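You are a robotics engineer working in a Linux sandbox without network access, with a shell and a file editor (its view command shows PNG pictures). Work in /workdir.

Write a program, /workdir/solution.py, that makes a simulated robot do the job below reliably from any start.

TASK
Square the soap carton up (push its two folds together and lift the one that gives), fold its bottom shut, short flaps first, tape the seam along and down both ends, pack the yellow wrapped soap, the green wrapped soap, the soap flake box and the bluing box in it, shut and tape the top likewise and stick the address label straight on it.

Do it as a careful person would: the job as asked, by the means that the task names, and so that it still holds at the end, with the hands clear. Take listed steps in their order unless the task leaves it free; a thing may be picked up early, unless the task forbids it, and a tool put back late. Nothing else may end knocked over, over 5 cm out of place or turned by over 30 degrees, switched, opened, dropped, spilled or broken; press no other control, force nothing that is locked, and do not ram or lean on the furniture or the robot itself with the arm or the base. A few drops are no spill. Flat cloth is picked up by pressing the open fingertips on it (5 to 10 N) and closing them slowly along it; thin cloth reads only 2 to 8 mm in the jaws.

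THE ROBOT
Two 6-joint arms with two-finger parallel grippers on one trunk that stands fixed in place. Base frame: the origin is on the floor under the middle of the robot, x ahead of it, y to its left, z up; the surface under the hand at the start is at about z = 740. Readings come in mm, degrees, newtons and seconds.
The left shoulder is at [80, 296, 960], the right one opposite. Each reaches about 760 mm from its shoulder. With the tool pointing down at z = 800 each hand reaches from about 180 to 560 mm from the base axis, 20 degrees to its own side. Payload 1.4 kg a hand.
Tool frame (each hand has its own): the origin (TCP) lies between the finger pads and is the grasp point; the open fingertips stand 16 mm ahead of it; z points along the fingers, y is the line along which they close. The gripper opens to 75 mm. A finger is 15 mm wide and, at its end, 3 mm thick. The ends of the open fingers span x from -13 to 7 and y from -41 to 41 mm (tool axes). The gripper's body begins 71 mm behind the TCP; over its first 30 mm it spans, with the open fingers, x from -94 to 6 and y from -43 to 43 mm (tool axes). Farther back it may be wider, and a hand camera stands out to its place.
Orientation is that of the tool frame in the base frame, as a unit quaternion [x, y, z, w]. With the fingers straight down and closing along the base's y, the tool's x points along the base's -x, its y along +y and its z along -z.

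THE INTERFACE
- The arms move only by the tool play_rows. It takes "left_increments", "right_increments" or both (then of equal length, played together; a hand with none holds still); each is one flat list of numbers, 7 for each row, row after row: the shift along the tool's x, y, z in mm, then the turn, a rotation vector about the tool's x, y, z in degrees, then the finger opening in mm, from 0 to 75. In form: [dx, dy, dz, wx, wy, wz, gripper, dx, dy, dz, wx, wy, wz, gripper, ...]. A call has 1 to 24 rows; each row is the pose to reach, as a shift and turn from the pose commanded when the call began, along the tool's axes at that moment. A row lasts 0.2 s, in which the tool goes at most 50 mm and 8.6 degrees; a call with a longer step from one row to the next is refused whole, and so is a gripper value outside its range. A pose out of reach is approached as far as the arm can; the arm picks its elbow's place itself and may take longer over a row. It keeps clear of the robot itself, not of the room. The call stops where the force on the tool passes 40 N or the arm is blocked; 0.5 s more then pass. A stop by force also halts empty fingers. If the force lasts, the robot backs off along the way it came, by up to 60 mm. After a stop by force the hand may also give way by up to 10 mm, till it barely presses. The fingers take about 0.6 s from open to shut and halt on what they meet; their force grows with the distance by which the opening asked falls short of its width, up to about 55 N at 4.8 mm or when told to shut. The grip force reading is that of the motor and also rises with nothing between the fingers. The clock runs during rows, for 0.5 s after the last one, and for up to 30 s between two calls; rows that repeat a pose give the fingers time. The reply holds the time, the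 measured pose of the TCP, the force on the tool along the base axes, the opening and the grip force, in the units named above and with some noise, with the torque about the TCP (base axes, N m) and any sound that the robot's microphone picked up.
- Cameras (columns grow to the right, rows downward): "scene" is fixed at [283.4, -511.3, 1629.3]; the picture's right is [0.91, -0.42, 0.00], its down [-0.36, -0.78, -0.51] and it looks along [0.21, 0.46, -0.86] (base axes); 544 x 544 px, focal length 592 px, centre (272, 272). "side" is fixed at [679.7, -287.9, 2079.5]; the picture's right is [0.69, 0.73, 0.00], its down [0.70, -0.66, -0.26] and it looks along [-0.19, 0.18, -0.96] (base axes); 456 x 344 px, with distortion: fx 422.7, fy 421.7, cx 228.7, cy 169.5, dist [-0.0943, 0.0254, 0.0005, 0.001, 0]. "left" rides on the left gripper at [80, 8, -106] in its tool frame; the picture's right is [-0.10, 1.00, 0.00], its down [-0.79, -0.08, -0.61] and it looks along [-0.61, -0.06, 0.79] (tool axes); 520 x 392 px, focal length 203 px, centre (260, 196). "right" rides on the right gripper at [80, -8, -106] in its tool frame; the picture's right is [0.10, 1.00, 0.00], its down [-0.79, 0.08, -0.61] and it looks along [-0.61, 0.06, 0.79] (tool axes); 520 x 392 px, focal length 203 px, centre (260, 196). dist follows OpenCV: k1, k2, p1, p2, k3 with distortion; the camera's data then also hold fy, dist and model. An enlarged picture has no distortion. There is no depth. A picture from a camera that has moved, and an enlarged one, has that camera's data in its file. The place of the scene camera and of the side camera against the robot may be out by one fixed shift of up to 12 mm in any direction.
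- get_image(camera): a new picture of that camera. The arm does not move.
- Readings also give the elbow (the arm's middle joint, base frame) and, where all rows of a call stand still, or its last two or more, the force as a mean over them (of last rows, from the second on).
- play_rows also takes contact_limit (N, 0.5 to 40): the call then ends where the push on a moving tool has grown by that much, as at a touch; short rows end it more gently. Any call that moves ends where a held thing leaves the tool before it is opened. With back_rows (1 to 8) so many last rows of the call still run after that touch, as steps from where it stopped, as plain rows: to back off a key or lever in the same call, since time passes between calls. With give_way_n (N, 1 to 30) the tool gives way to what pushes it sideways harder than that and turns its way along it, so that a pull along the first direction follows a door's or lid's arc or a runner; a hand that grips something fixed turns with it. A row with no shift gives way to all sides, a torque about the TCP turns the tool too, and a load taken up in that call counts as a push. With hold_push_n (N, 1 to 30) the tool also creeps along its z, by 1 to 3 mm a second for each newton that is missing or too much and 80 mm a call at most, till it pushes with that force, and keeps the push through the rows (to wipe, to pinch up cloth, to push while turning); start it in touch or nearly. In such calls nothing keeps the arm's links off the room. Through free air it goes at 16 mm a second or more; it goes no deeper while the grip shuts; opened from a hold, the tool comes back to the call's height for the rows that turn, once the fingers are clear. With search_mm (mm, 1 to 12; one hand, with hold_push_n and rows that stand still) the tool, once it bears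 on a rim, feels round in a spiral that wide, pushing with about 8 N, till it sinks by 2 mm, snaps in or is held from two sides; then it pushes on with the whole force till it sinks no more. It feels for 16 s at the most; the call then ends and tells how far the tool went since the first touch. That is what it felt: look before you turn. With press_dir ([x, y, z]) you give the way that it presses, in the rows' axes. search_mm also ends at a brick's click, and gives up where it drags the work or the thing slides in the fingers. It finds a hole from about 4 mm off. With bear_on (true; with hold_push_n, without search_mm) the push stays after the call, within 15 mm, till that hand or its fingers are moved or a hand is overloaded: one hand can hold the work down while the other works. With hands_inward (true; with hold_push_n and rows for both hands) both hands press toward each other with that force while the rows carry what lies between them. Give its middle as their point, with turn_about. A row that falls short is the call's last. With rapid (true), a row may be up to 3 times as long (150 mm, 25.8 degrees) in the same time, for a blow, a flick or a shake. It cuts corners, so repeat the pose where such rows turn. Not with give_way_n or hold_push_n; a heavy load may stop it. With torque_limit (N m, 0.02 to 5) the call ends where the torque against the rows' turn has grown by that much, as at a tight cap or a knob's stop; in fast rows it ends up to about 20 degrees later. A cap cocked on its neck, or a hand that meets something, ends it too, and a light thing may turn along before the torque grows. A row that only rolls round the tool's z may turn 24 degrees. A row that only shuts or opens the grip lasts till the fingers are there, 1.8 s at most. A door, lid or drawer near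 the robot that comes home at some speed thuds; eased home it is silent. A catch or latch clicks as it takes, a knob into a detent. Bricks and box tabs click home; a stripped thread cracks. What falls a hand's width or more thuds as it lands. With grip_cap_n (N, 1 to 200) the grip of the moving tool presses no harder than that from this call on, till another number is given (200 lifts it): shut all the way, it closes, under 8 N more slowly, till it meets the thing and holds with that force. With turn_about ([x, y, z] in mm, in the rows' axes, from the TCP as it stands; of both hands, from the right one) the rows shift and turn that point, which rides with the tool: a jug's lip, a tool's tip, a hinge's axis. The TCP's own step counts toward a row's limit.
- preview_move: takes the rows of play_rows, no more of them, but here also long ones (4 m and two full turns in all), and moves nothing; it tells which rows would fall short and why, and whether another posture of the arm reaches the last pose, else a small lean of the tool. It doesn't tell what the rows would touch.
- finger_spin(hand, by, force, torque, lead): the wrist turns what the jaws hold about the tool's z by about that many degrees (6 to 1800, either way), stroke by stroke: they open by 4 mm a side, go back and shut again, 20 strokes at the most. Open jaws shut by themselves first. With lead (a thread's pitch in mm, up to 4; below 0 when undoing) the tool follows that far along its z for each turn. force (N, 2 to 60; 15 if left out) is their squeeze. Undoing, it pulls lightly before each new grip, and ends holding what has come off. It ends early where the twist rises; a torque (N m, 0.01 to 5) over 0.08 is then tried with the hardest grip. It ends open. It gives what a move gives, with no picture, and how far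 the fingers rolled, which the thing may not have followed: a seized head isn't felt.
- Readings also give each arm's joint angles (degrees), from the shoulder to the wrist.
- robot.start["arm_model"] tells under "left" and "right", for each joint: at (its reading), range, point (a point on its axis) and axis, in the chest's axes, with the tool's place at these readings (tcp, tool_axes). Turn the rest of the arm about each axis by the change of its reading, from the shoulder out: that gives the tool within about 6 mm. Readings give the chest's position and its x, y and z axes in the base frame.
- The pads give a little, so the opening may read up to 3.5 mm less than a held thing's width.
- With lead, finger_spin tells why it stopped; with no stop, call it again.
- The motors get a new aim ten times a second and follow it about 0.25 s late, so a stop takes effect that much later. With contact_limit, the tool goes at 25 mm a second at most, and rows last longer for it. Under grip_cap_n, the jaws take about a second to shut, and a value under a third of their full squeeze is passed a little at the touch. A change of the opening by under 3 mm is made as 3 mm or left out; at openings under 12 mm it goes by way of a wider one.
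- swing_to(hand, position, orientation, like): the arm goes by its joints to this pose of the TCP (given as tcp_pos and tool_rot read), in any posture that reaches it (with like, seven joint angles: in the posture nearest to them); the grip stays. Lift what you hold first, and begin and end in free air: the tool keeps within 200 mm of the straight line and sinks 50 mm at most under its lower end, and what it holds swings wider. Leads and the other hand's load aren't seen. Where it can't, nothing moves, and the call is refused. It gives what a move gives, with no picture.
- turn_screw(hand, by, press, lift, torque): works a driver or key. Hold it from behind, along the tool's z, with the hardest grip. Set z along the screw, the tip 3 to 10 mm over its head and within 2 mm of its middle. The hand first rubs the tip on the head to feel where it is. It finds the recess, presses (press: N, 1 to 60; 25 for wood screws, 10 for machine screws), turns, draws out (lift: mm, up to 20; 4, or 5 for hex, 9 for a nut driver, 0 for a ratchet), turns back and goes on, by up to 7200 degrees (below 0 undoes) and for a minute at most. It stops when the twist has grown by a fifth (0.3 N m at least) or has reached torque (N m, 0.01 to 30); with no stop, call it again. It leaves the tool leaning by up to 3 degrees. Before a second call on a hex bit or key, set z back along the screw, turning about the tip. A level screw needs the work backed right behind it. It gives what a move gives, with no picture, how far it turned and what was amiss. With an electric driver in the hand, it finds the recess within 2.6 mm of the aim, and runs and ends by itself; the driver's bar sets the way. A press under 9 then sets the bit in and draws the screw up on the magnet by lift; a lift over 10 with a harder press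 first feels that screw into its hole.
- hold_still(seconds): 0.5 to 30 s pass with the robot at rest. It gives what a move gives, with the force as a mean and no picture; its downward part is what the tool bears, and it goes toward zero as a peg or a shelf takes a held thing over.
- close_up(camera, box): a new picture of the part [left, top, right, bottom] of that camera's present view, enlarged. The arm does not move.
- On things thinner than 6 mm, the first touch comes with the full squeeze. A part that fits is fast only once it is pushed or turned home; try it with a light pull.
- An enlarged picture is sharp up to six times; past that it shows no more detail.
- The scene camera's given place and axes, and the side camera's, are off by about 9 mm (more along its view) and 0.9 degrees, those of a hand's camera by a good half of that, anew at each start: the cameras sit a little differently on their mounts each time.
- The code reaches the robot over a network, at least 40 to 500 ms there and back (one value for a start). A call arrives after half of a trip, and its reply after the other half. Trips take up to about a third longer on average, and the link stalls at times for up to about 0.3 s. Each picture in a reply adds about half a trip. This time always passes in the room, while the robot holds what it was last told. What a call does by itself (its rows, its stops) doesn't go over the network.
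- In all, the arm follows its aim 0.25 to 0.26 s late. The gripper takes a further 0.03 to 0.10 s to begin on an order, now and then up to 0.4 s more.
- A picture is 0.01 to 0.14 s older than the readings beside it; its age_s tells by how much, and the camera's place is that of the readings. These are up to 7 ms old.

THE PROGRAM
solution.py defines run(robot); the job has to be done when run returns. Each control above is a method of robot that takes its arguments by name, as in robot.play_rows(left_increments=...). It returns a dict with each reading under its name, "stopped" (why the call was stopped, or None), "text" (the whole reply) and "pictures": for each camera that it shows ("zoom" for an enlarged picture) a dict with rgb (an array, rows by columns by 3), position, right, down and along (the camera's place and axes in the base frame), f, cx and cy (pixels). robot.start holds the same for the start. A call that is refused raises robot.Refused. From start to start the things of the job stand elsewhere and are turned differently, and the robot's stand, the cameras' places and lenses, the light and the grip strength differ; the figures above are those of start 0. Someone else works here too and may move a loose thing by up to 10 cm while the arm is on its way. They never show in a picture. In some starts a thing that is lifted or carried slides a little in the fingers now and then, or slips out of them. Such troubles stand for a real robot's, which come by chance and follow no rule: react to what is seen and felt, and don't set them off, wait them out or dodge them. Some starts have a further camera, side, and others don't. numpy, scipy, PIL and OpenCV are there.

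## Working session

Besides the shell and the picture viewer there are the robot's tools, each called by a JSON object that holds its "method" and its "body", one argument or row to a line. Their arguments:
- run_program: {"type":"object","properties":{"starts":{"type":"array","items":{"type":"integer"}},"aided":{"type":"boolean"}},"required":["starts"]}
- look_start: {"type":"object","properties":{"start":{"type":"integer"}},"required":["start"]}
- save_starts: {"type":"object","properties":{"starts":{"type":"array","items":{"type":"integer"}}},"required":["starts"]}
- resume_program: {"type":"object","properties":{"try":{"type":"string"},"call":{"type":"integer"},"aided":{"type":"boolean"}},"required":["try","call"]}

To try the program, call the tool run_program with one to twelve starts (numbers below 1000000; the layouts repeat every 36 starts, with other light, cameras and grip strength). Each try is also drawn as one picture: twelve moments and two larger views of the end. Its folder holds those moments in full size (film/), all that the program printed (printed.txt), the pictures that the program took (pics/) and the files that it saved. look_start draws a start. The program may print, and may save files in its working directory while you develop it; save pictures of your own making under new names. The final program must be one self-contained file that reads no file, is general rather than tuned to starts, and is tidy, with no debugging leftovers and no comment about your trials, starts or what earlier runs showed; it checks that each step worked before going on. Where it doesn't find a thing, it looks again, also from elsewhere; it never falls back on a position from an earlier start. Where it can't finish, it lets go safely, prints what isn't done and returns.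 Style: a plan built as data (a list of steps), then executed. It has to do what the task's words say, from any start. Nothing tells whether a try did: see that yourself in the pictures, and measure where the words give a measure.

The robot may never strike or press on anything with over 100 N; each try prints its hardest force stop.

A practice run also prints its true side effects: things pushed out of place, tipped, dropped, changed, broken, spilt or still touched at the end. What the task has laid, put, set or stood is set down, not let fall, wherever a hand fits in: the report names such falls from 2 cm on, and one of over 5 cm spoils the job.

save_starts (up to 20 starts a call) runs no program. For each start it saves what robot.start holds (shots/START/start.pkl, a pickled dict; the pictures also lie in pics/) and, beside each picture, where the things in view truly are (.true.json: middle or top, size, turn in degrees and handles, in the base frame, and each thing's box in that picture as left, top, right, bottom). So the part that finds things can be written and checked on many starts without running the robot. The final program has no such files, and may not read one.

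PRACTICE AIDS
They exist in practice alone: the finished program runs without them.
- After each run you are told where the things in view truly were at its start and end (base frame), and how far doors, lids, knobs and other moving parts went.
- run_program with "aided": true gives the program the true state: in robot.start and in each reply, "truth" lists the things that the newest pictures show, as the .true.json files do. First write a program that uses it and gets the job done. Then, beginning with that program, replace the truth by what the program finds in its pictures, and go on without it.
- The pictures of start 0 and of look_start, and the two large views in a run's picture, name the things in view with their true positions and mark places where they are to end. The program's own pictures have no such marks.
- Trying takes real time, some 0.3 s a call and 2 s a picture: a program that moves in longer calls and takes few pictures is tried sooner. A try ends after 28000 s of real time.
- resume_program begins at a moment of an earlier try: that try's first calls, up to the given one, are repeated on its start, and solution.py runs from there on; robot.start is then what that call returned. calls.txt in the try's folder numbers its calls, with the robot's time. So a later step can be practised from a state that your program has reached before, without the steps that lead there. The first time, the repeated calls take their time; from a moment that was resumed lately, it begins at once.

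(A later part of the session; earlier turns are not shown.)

```bash
cd /workdir; ls; wc -l src/*.py; cat mk; cat dev/opt.py; ls runs | tail -20
```

```text
__pycache__
dev
last
mk
pics
runs
shots
solution.py
src
src_old
start0
   175 src/a_base.py
    68 src/b_shape.py
   238 src/c_calib.py
   173 src/d_rig.py
   194 src/e_plan.py
    53 src/f_carton.py
    20 src/g_gun.py
   166 src/h_see.py
   215 src/i_things.py
   204 src/j_job.py
   304 src/k_goods.py
   217 src/l_square.py
   138 src/m_turn.py
   197 src/n_flaps.py
   238 src/o_tape.py
   110 src/p_label.py
    95 src/y_run.py
  2805 total
#!/bin/sh
cd /workdir; cat src/[a-y]_*.py dev/dbg.py "$@" > solution.py; python3 -m py_compile solution.py; date +%T
DEV.stop_on_trouble = 8
075_start136
075_start138
075_start139
075_start140
075_start141
075_start142
076_start141
077_start141
078_start146
078_start147
078_start149
078_start150
078_start152
078_start158
078_start164
078_start168
078_start173
078_start175
078_start178
078_start179
```

```bash
cd /workdir; cat src/n_flaps.py
```

```text
# ---------------------------------------------------------------- folding the flaps

KEPT_AT = 27


def creasing_plan(job, hand):
    """An open hand's pose, by flap angle, as one finger folds its short flap in and the other stays outside."""
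    side = -SIDE[hand]

    def pose(x, angle, gap=0.0):
        toward, left, spin = blend(x[:9], angle, (0, 70, 131))
        box, radius = job.carton.squared(), np.interp(angle, (0, 90), (66, 58))
        return on_flap(box, hand, angle, radius, x[9], leaning(box, toward, side * left, spin), gap, 75, -side)

    def stances(x):
        box = job.carton.squared()
        return [Stance({hand: pose(x, angle, gap)}, carton_blocks(box, {"far": 0, "near": 0, hand: angle}, solid=False), {hand: 75})
                for angle, gap in ((0, 20), (0, 0), (35, 0), (70, 0), (100, 0), (131, 0))]

    x, left = tune(stances, (0, 25, 0, 0, 15, 0, 0, 0, 0, -35), (15, 15, 20, 12, 12, 12, 8, 3, 3, 10), job.obstacles("carton"))
    log('  crease', hand, x, round(left, 1))  # DEV
    return functools.partial(pose, x)


def keeping_plan(job):
    """The closed right hand's pose, by flap angle and distance from the hinge, on its short flap."""
    def pose(x, angle, gap=0.0, radius=60):
        box = job.carton.pose
        return on_flap(box, "right", angle, radius, x[6], leaning(box, *blend(x[:6], angle, (0, 95))), gap)

    def stances(x):
        return [Stance({"right": pose(x, *place)}, carton_blocks(job.carton.pose, {"far": far, "near": near, "right": place[0]}))
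                for *place, far, near in ((0, 20, 0, 0), (0, 0, 0, 0), (95, 0, KEPT_AT, 43, 30), (95, 0, KEPT_AT, 72, 0))]

    x, left = tune(stances, (-10, -12, -90, 0, -22, -90, -14), (12, 4, 10, 10, 4, 10, 8), job.obstacles("carton"))
    log('  keep', x, round(left, 1))  # DEV
    return functools.partial(pose, x)


def keep_down(job, pose):
    """The right fingertip folds its short flap flat, and slides back along it to make way for the long flaps.
    Tells whether it has come to rest on the flap."""
    rig, box = job.rig, job.carton.pose

    def push(angle, radius):
        firmly = np.interp(angle, (50, 95), (2, 1))
        return pushing("right", pose(angle, 0, radius), firmly * flap_push(box, "right", angle, radius))

    rig.go("right", *[push(angle, 60) for angle in np.linspace(0, 48, 6)], step=15)
    rig.go("right", *[push(angle, 60) for angle in np.linspace(58, 98, 5)], step=15, rest=10)
    rig.go("right", *[push(95, radius) for radius in (45, 36, KEPT_AT)], step=8, rest=1)
    for _ in range(3):
        _, along, height = box.inv()(rig.pose("right")(TIP) - pose(95, 0, KEPT_AT)(TIP) + box.p)
        log('   kept at', round(along, 1), round(height, 1))  # DEV
        if along < 4:
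            break
        rig.go("right", rig.aim["right"].shifted(-0.8 * along * box.R[:, 1]), step=6, rest=1)
    dev_note(job, 'kept')  # DEV
    job.keeping = [pose(95, 0, KEPT_AT), pose(0, 25)]
    return -14 < height < 8


def fold_short_flaps(job):
    """Each flap is pinched against its wall, so that it stays down; over the goods, the right one is held down instead."""
    rig, creasing = job.rig, ["left"] if job.packed else list(HANDS)

    def plan():
        poses = {h: creasing_plan(job, h) if h in creasing else keeping_plan(job) for h in HANDS}
        return {h: poses[h](0, 20) for h in HANDS}, poses

    poses = approach(job, plan, {h: 75 * (h in creasing) for h in HANDS})
    box = job.carton.squared()

    def push(hand, angle):
        return pushing(hand, poses[hand](angle), flap_push(box, hand, angle, 60), vec(0, SIDE[hand] * 39, 14))

    rig.follow({h: [poses[h](0)] for h in HANDS}, step=20)
    first = [h for h in creasing if job.carton.upper[h] > 45] or creasing
    for hands in filter(None, (first, [h for h in creasing if h not in first])):
        rig.follow({h: [push(h, angle) for angle in np.linspace(0, 131, 14)] for h in hands}, step=20, rest=1)
        dev_note(job, '131')  # DEV
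        rig.work_fingers({h: poses[h](131) for h in hands}, 0, rest=6)
    doubtful = [h for h in creasing if not 5.5 < rig.opening(h) < 10.5]
    if not job.packed:
        rig.wait(3)
    elif not keep_down(job, poses["right"]):
        doubtful.append("right")
    dev_note(job, 'pinched')  # DEV
    rig.work_fingers({h: poses[h](131) for h in creasing}, 75, rest=2)
    rig.follow({h: [poses[h](angle) for angle in (115, 100, 85, 70)] + [poses[h](70).backed(70)] for h in creasing}, step=25)
    job.carton = Carton(box, 90, {**job.carton.upper, "right": 95.0, **dict.fromkeys(creasing, 104.0)}, job.carton.lower)
    stand_back(job, creasing)
    see_carton(job, *doubtful, reach=24, swing=8)
    if min(job.carton.upper[h] for h in HANDS) < 80:
        raise Trouble("a short flap has sprung back")


def flap_grip(box, flap, angle, x):
    """The left hand on the left end of a long flap."""
    tilt, radius, along = x[0], 62 + limited(x[1], 10), 96 + limited(x[2], 13)
    frame, side = flap_frame(box, flap, angle), box.R[:, 1]
    return Pose(frame((0, 0, radius)) + along * side, tool_axes(-side * cos(tilt) - frame.R[:, 2] * sin(tilt), -frame.R[:, 2]))


def winding(box, flap, angle, x, twist=3.0):
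    """The pose to command so that the gripped flap comes to this angle."""
    pose = pushing("left", flap_grip(box, flap, angle, x), -3.5 * UP)
    return Pose(pose.p, turn(-twist * flap_frame(box, flap, 0).R[:, 1]) @ pose.R)


def fold_long_flap(job, flap):
    """The left hand rolls it most of the way down and lets it spring back to about half."""
    rig = job.rig

    def plan():
        box, start = job.carton.pose, job.carton.upper[flap]
        others = carton_blocks(box, {f: angle for f, angle in job.carton.upper.items() if f != flap})

        def stances(x):
            for angle, back, opening in ((start, 50, 30), (start, 0, 30), (35, 0, 4), (x[3], 0, 4), (45, 60, 25)):
                yield Stance({"left": flap_grip(box, flap, angle, x).backed(back)}, others, {"left": opening})
            yield Stance({"left": winding(box, flap, x[3], x)})

        x, left = tune(stances, (20, 0, 0, 74), (15, 3, 2, 1.6), job.obstacles("carton"))
        log('  grip', flap, x, round(left, 1))  # DEV
        return {"left": flap_grip(box, flap, start, x).backed(50)}, x

    if job.packed and not job.keeping and max(job.carton.upper[f] for f in LONG_FLAPS) < 25:
        fold_short_flaps(job)
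    x = approach(job, plan, {"left": 32}, flap)
    box, start = job.carton.pose, job.carton.upper[flap]
    close_in(rig, "left", flap_grip(box, flap, start, x), 50)
    rig.set_grip("left", 0)
    if not 1 < rig.opening("left") < 6:
        raise Trouble(f"the fingers missed the {flap} flap")

    wound = functools.partial(winding, box, flap, x=x)
    rig.go("left", wound(start, twist=0), *[wound(angle) for angle in np.linspace(start + 7, max(start + 7, 32), 5)], step=15, rest=1)
    dev_note(job, '35')  # DEV
    if job.keeping and flap == "near":
        rig.go("right", *job.keeping, step=15)
        job.keeping = None
        dev_note(job, 'unkept')  # DEV
    rig.go("left", *[wound(angle) for angle in np.linspace(40, x[3], 5)], step=15, rest=2, may_stop=True)
    rig.wait(3)
    dev_note(job, '72')  # DEV
    rig.go("left", flap_grip(box, flap, 60, x), flap_grip(box, flap, 45, x), step=15, spin=8)
    rig.set_grip("left", 25, rest=2)
    rig.go("left", flap_grip(box, flap, 45, x).backed(75), step=20)
    job.carton.upper[flap] = 42.0
    dev_note(job, 'released')  # DEV
    see_carton(job, flap)
    if job.carton.upper[flap] < 30:
        raise Trouble(f"the {flap} flap has sprung back")


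def straddle(box, x, height, aside=0.0):
    """The open left hand across the seam, a fingertip over each long flap."""
    axes = leaning(box, 0, x[1], -90)
    return Pose(box((aside, x[0], LONG_HINGE + BOARD / 2 + height)) - axes @ vec(-5, 0, 15), axes)


def press_flaps_shut(job):
    """Presses both long flaps flat with the left hand and keeps them so; gives that hand's pose."""
    rig, ajar = job.rig, [flap for flap in LONG_FLAPS if job.carton.upper[flap] < 80]

    def plan():
        box = job.carton.pose

        def stances(x):
            return [Stance({"left": straddle(box, x, 85)}, openings={"left": 75}),
                    Stance({"left": straddle(box, x, 0)}, carton_blocks(box, SHUT), {"left": 55})]

        x = tune(stances, (80, 38), (5, 10), job.obstacles("carton"))[0]
        return {"left": straddle(box, x, 90)}, functools.partial(straddle, box, x)

    across = approach(job, plan, {"left": 75}, *ajar)
    far, near = (FLAP * sin(min(job.carton.upper[flap], 55)) for flap in LONG_FLAPS)
    aside = (near - far) / 2 - np.clip((near - far) / 2, -2.5, 2.5)
    rig.go("left", across(86, aside), step=15, rest=1)
    rig.settle("left", across(86, aside), tries=1)
    lag = (rig.aim["left"].p - rig.pose("left").p) * (1, 1, 0)
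    rig.go("left", across(55, aside).shifted(lag), pushing("left", across(30, aside), -4 * UP), step=15, rest=1)
    rig.go("left", pushing("left", across(0), -12 * UP), grip=55, step=10, rest=3)
    dev_note(job, 'pressed')  # DEV
    if rig.pose("left").p[2] > across(12).p[2]:
        raise Trouble("the long flaps do not go down")
    unpressed, job.pressing = job.carton, True
    job.carton = Carton(unpressed.pose, 90, SHUT, unpressed.lower)
    see_carton(job, *LONG_FLAPS)
    escaped = {flap: job.carton.upper[flap] for flap in LONG_FLAPS if job.carton.upper[flap] < 80}
    if escaped:
        job.carton.upper = {**unpressed.upper, **dict.fromkeys(ajar, 50.0), **escaped}
        raise Trouble("a long flap has escaped the fingers")
    job.mishaps = [unpressed] * bool(ajar)
    return across(0)
```

```bash
cd /workdir; cat src/o_tape.py; cat src/y_run.py
```

```text
# ---------------------------------------------------------------- taping

FOR_TAPING = gun_grasp(178, 10, True)


def gun_strain(job, gun, grasp):
    lifted = gun.shifted(55 * UP)
    return worst([Stance({"right": p}, openings={"right": 52}) for p in (gun @ grasp, (gun @ grasp).backed(70), lifted @ grasp)],
                 job.obstacles("gun"))


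def bearing(job, gun, force=(0, 0, 0)):
    """The pose to command so that the held gun stands at a pose, its roller pushing with a force."""
    grasp = job.holding["right"][1]
    pose = pushing("right", gun @ grasp, GUN_WEIGHT * UP, grasp.inv()(GUN_MIDDLE))
    return pushing("right", pose, force, grasp.inv().p)


def rolled(gun, roll):
    """The gun turned about its handle, and how high it then has to be lifted to rest on its edge."""
    return gun @ Pose((0, HANDLE_Y, 0), rx(roll)) @ Pose((0, -HANDLE_Y, 0)), 82 * abs(sin(roll)) * UP


def find_gun_again(job):
    """Whether the gun is still about where it was."""
    expected = job.gun
    pose = see_close(job, gun_model(), expected @ Pose(ROLL), 380, "right")
    job.gun = pose @ Pose(-ROLL) if pose else search(job, find_gun, "tape gun")
    return pose and np.dot(job.gun.gap(expected), (1, 2)) < 25


def take_gun(job, grasp, roll=0.0):
    rig = job.rig
    job.travel({"right": (rolled(job.gun, roll)[0] @ grasp).backed(70)}, {"right": 52}, rest=2)
    if not find_gun_again(job):
        raise Trouble("the tape gun has been moved")
    gun, lift = rolled(job.gun, roll)
    close_in(rig, "right", gun @ grasp, 42)
    along, _, height = gun.inv()(rig.pose("right").p)
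    rig.set_grip("right", 30, rest=1, grip_cap_n=200)
    rig.work_fingers({"right": rig.aim["right"].shifted(lift / 2)}, 0, rest=4)
    if not 17 < rig.opening("right") < 29:
        raise Trouble("the fingers missed the tape gun's handle")
    job.take_up("right", "gun", Pose((along, HANDLE_Y, height), grasp.R), GUN_BALLS)


def release_gun(job, gun, roll=0.0):
    rig, pose = job.rig, rolled(gun, roll)[0] @ job.holding["right"][1]
    rig.go("right", pose.shifted(rolled(gun, roll)[1] / 2 - UP), step=10, rest=1)
    rig.set_grip("right", 52)
    job.let_be("right", gun)
    rig.go("right", pose.backed(75), step=25)


def lay_gun(job, gun):
    job.travel({"right": bearing(job, gun.shifted(50 * UP))})
    job.rig.go("right", bearing(job, gun.shifted(8 * UP)), step=12)
    release_gun(job, gun)


def shift_gun(job, goal, slack=0.0):
    """Slides the gun to the goal, give or take the slack; where it lies far out, the hand leans and tips it."""
    middle = Pose(GUN_MIDDLE)

    def eased(x):
        dx, dy, yaw = slack * np.tanh(x[4:])
        return goal @ middle @ Pose((dx, dy, 0), rz(0.75 * yaw)) @ middle.inv()

    def stances(x):
        return [Stance({"right": (rolled(gun, roll)[0] @ gun_grasp(*x[:2], False)).backed(back)}, openings={"right": 52})
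                for gun, roll in ((job.gun, x[2]), (eased(x), x[3])) for back in (0, 70)]

    x, left = tune(stances, (232, 10, 0, 0, 0, 0, 0), (5, 12, 4, 2, 0.5, 0.5, 0.5), job.obstacles("gun"))
    log('  shift gun', x, round(left, 1), np.array(job.gun.gap(goal)))  # DEV
    take_gun(job, gun_grasp(*x[:2], False), x[2])
    first, last = (Pose.shifted(*rolled(gun, roll)) @ middle for gun, roll in ((job.gun, x[2]), (eased(x), x[3])))
    way = [first.towards(last, k) @ middle.inv() @ job.holding["right"][1] for k in np.linspace(0, 1, 6)]
    job.rig.go("right", *[pose.shifted(3 * UP) for pose in way], step=15, spin=6, rest=1)
    job.rig.settle("right", way[-1].shifted(UP), within=3, tries=2)
    release_gun(job, eased(x), x[3])


def handy_gun_pose(job, near):
    """The nearest pose in which the gun lies free and can be held as taping needs."""
    middle, others, best = Pose(GUN_MIDDLE), job.obstacles("gun") + working_zone(job.work), (np.inf, None)
    changes = itertools.product(range(-140, 41, 20), range(-60, 161, 20), range(-12, 67, 6))
    for cost, x, y, yaw in sorted((math.hypot(x, y) / 25 + abs(yaw) / 12, x, y, yaw) for x, y, yaw in changes):
        if cost > best[0]:
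            break
        gun = (near @ middle @ Pose(R=rz(yaw))).shifted((x, y, 0)) @ middle.inv()
        if job.rig.room("right", gun @ FOR_TAPING) < 0 or not job.table.holds(gun([ROLL, (-225, HANDLE_Y, 0)]), 10).all():
            continue
        crowded = max(0, 15 - clearances(placed(gun, GUN_BALLS), others).min())
        best = min(best, (cost + gun_strain(job, gun, FOR_TAPING) + crowded, gun), key=lambda option: option[0])
    if not best[1]:
        raise Trouble("no place to take the tape gun from")
    return best[1]


def ready_gun(job):
    for _ in range(3):
        if gun_strain(job, job.gun, FOR_TAPING) < 10:
            return
        shift_gun(job, handy_gun_pose(job, job.gun))
        find_gun_again(job)
    raise Trouble("the tape gun does not come to lie within reach")


def return_gun(job):
    for attempt in range(3):
        far, turned = (job.gun @ Pose(GUN_MIDDLE)).gap(job.gun_home @ Pose(GUN_MIDDLE))
        log('  gun from home', round(far), round(turned))  # DEV
        if far < (38 if attempt else 25) and turned < (23 if attempt else 15):
            return
        shift_gun(job, job.gun_home, 22 / (1 + attempt / 2))
        find_gun_again(job)
    raise Trouble("the tape gun is not back in its place")


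def far_hold(box, x, gap=0.0):
    """The closed left hand on the far flap, out of the gun's way."""
    return touching(leaning(box, *x[1:]), box((66, limited(x[0], 105), LONG_HINGE + BOARD / 2)), UP, gap)


def far_hold_plan(job):
    box = job.carton.pose
    guns = [gun_at(box, *place) for place in ((40, 12, 85), (123, 12, 46), (153, 2, 42), (136, -56, 42), (165, -30, 46))]

    def stances(x):
        return [Stance({"left": far_hold(box, x), "right": gun @ FOR_TAPING}, carton_blocks(box, SHUT), {"right": 22},
                       placed(gun, GUN_BALLS), apart=31) for gun in guns]

    x, left = tune(stances, (60, 40, 42, -60), (40, 25, 25, 40), job.obstacles("carton", "gun"), [(60, 25, 55, -95), (110, 45, 45, -70)])
    log('  far hold', x, round(left, 1))  # DEV
    return functools.partial(far_hold, box, x)


def run_tape(job, across, hold):
    """Rolls the tape up the right end, along the seam and down the left end, and cuts it.
    The left hand keeps the flaps down: across the seam at first, then on the far flap."""
    rig, box, top, steep, low = job.rig, job.carton.pose, -3.0, 86, 42

    def gun(along, height, rise, push=0.0, press=0.0):
        return bearing(job, gun_at(box, along, top + height, rise), box.R @ vec(0, push, -press))

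    def roller():
        return (box.inv() @ rig.pose("right") @ job.holding["right"][1].inv()).p - (0, 0, LONG_HINGE + BOARD / 2)

    def holding(pose, push, press):
        return pushing("left", pose, box.R @ vec(0, push, -press))

    job.travel({"right": gun(-165, -45, steep)}, rest=1)
    dev_gun(job, 'ready')  # DEV
    rig.go("right", gun(-160, -54, steep), gun(-140, -54, steep), step=15)
    rig.both([{"right": gun(-135, -54, steep, 6), "left": holding(across, -2.5, 12)}], step=10, rest=1)
    right_end = roller()[1]
    dev_gun(job, 'wall')  # DEV
    rig.go("right", gun(right_end, -18, steep, 6), step=10)
    rig.heard.clear()
    rig.go("right", gun(right_end, 18, steep, 4.5), step=5)
    dev_gun(job, 'over')  # DEV
    rig.both([{"right": gun(right_end + 23, 24, steep), "left": holding(across, 0, 12)}], step=10)
    rig.go("right", gun(right_end + 25, 12, steep, 0.5, 5), step=8)
    dev_gun(job, 'down')  # DEV
    rig.go("right", gun(-25, 12, 90, 0.5, 5), step=14)
    top += roller()[2] - ROLLER
    dev_gun(job, 'mid')  # DEV
    rig.go("left", across.shifted(25 * UP), step=25)
    job.travel({"left": hold(25)}, {"left": 0})
    rig.go("left", hold(), holding(hold(), 0, 9), step=12, rest=1)
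    rig.go("right", gun(40, 12, 85, 0.5, 6), gun(70, 12, 70, 0.5, 8), gun(98, 12, 55, 0.5, 8), gun(112, 12, 48, 0.5, 6), step=10)
    dev_gun(job, 'end')  # DEV
    left_end = right_end + 2 * (HALF_LENGTH + BOARD / 2 + ROLLER) - 1
    for landing in (-8, -14):
        rig.go("right", gun(left_end + 4, 12, low, 0.5, 4), gun(left_end + 15, 8, low, 0, 2), step=6)
        dev_gun(job, 'drop')  # DEV
        rig.go("right", gun(left_end + 14, landing - 2, low), gun(left_end + 4, landing, low), step=8)
        dev_gun(job, 'off')  # DEV
        rig.both([{"right": gun(left_end, landing, low, -5.5), "left": holding(hold(), 2, 9)}], step=8, rest=1)
        dev_gun(job, 'wall2')  # DEV
        rig.go("right", gun(left_end, -40, low, -5.5), step=10)
        dev_gun(job, 'half')  # DEV
        if roller()[2] < -24:
            break
    whole = "rip" in rig.heard and "snap" not in rig.heard
    rig.go("right", gun(left_end, -60, low, -5.5), step=10, rest=1)
    dev_gun(job, 'bottom')  # DEV
    rig.both([{"right": gun(left_end + 8, -58, low), "left": holding(hold(), 0, 9)}], step=15)
    dev_gun(job, 'c0')  # DEV
    rig.go("right", gun(left_end + 25, -50, 55), step=15)
    dev_gun(job, 'c1')  # DEV
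    rig.go("left", hold(20), hold(20).shifted(box.R @ vec(0, 30, 20)), step=25)
    dev_gun(job, 'c2')  # DEV
    rig.go("right", gun(left_end + 45, 20, 55), gun(165, 65, 80), gun(60, 70, 90), step=25, may_stop=True)
    dev_gun(job, 'cut')  # DEV
    return whole


def tape_shows(job):
    """Whether tape is seen all along the seam and well down both ends, more orange or shinier than the card beside it."""
    top, wall = LONG_HINGE + BOARD / 2, HALF_LENGTH + BOARD / 2
    spots = [(y, top) for y in np.linspace(-105, 105, 8)] + [(side * wall, top - depth) for side in (-1, 1) for depth in (14, 32)]
    points = job.carton.pose([[(x, y, z) for x in (-45, -9, 0, 9, 45)] for y, z in spots])
    normals = np.array([UP if z == top else np.sign(y) * job.carton.pose.R[:, 1] for y, z in spots])
    views, contrasts = job.rig.look_at(job.carton.pose.p, 380), []
    for view in views:
        logs = np.log(view.sample(cv2.blur(view.rgb, (3, 3)), points) + 8.0)
        excess = np.median(logs[:, 1:4], axis=1) - logs[:, [0, 4]].mean(1)
        contrast = np.maximum(excess[:, 0] - excess[:, 2], excess[:, 0])
        behind = hidden(view.pose.p, points.reshape(-1, 3), job.carton.blocks()).reshape(points.shape[:2])
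        rays = view.pose.p - points[:, 2]
        facing = (normals * rays).sum(1) > 0.17 * np.linalg.norm(rays, axis=1)
        contrasts.append(np.where((view.sees(points) & ~behind).all(1) & facing, contrast, -np.inf))
    log('  tape', *['%s %s' % (v.camera[0], np.round(100 * np.maximum(c, -0.99)).astype(int)) for v, c in zip(views, contrasts)])  # DEV
    keep(job, 'tape', views, job.carton.model(), job.carton.pose, 380)  # DEV
    best = np.max(contrasts, axis=0)
    return ((best > 0.12) | np.isinf(best)).all()


def tape(job):
    bring_to_work(job, 42, 9)
    for flap in LONG_FLAPS:
        if job.carton.upper[flap] < 30:
            fold_long_flap(job, flap)
    ready_gun(job)
    across, hold = press_flaps_shut(job), far_hold_plan(job)
    take_gun(job, FOR_TAPING)
    rest = job.gun
    job.rig.go("right", bearing(job, rest.shifted(60 * UP)), step=20)
    unbroken = run_tape(job, across, hold)
    job.pressing = False
    lay_gun(job, rest)
    stand_back(job)
    see_carton(job, reach=32, swing=10)
    if not (tape_shows(job) and unbroken):
        see_carton(job, *LONG_FLAPS)
        raise Trouble("the tape does not run the whole way")

# ---------------------------------------------------------------- the plan

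def closing(end):
    return [(f"fold the {end}'s far long flap", fold_long_flap, "far"),
            (f"fold the {end}'s near long flap", fold_long_flap, "near"),
            (f"tape the {end}", tape)]


PLAN = [("find the things", survey),
        ("make room", make_room),
        ("draw the flat carton near", draw_near),
        ("bring the goods within reach", gather_goods),
        ("square the carton up", square_up),
        ("turn it bottom up", turn_bottom_up),
        ("fold the bottom's short flaps", fold_short_flaps),
        ("set the carton in its place", bring_to_work),
        *closing("bottom"),
        ("turn it upright", turn_upright),
        *[(f"pack the {name}", pack, name) for name in GOODS],
        ("set the packed carton in its place", bring_to_work, 40, 8),
        ("fold the top's short flaps", fold_short_flaps),
        *closing("top"),
        ("put the tape gun back", return_gun),
        ("stick the label on", stick_label),
        ("check the label", check_label)]
TRIES = 4


def set_down(job, hand):
    """Puts away the gun or the good that a hand still holds; if that has slipped out, finds it again."""
    rig, name = job.rig, job.holding[hand][0]
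    if name != "label" and rig.opening(hand) < 12:
        job.let_be(hand, job.gun if name == "gun" else job.goods.get(name))
        job.lost[name] = hand
    elif name == "gun":
        lay_gun(job, job.gun)
    elif name in GOODS:
        put(job, hand, job.goods[name], LIFT, 22)


def let_go(job):
    """After trouble: both hands let go of the carton, put away what they hold and draw back."""
    rig, way_out, job.keeping, job.pressing = job.rig, job.keeping, None, False
    for hand in HANDS:
        rig.go(hand, rig.pose(hand), may_stop=True)
        if hand not in job.holding and rig.opening(hand) > rig.grip[hand] + 1:
            rig.set_grip(hand, min(rig.opening(hand) + 22, 75), grip_cap_n=200)
    for hand in HANDS:
        near = job.carton and clearances(rig.balls(hand), job.obstacles()).min() < 15
        if hand == "right" and way_out:
            rig.go(hand, *way_out, step=15, may_stop=True)
        elif near and hand not in job.holding:
            rig.go(hand, rig.pose(hand).backed(60), step=20, may_stop=True)
    for hand in list(job.holding):
        set_down(job, hand)


def look_again(job):
    """After trouble: finds the carton as it now stands, and whatever has slipped from the fingers."""
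    stand_back(job)
    see_carton(job, reach=32, swing=8, widely=True)
    while job.lost:
        name, hand = job.lost.popitem()
        if name in GOODS:
            job.goods[name] = hand == "right" and search_carton(job, name) or search_good(job, name)
        elif name == "gun":
            job.gun = search(job, find_gun, "tape gun")


def attempt(what, step, *arguments):
    try:
        step(*arguments)
    except (Trouble, arguments[0].rig.robot.Refused) as trouble:
        print(f"{what}: {trouble}")
        dev_trouble(arguments[0], what, trouble)  # DEV
        return False
    return True


def run(robot):
    job = Job(robot)
    job, first = dev_start(job)  # DEV
    for number, (what, step, *arguments) in enumerate(PLAN):
        if not dev_step(job, number, first, what): continue  # DEV
        for _ in range(TRIES):
            if attempt(what, step, job, *arguments):
                break
            if attempt("let go", let_go, job) and job.carton:
                attempt("look again", look_again, job)
        else:
            print("Not done:", "; ".join(later[0] for later in PLAN[number:]))
            return
        dev_done(job, number, what)  # DEV
    print("The carton is packed, taped and labelled.")
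```

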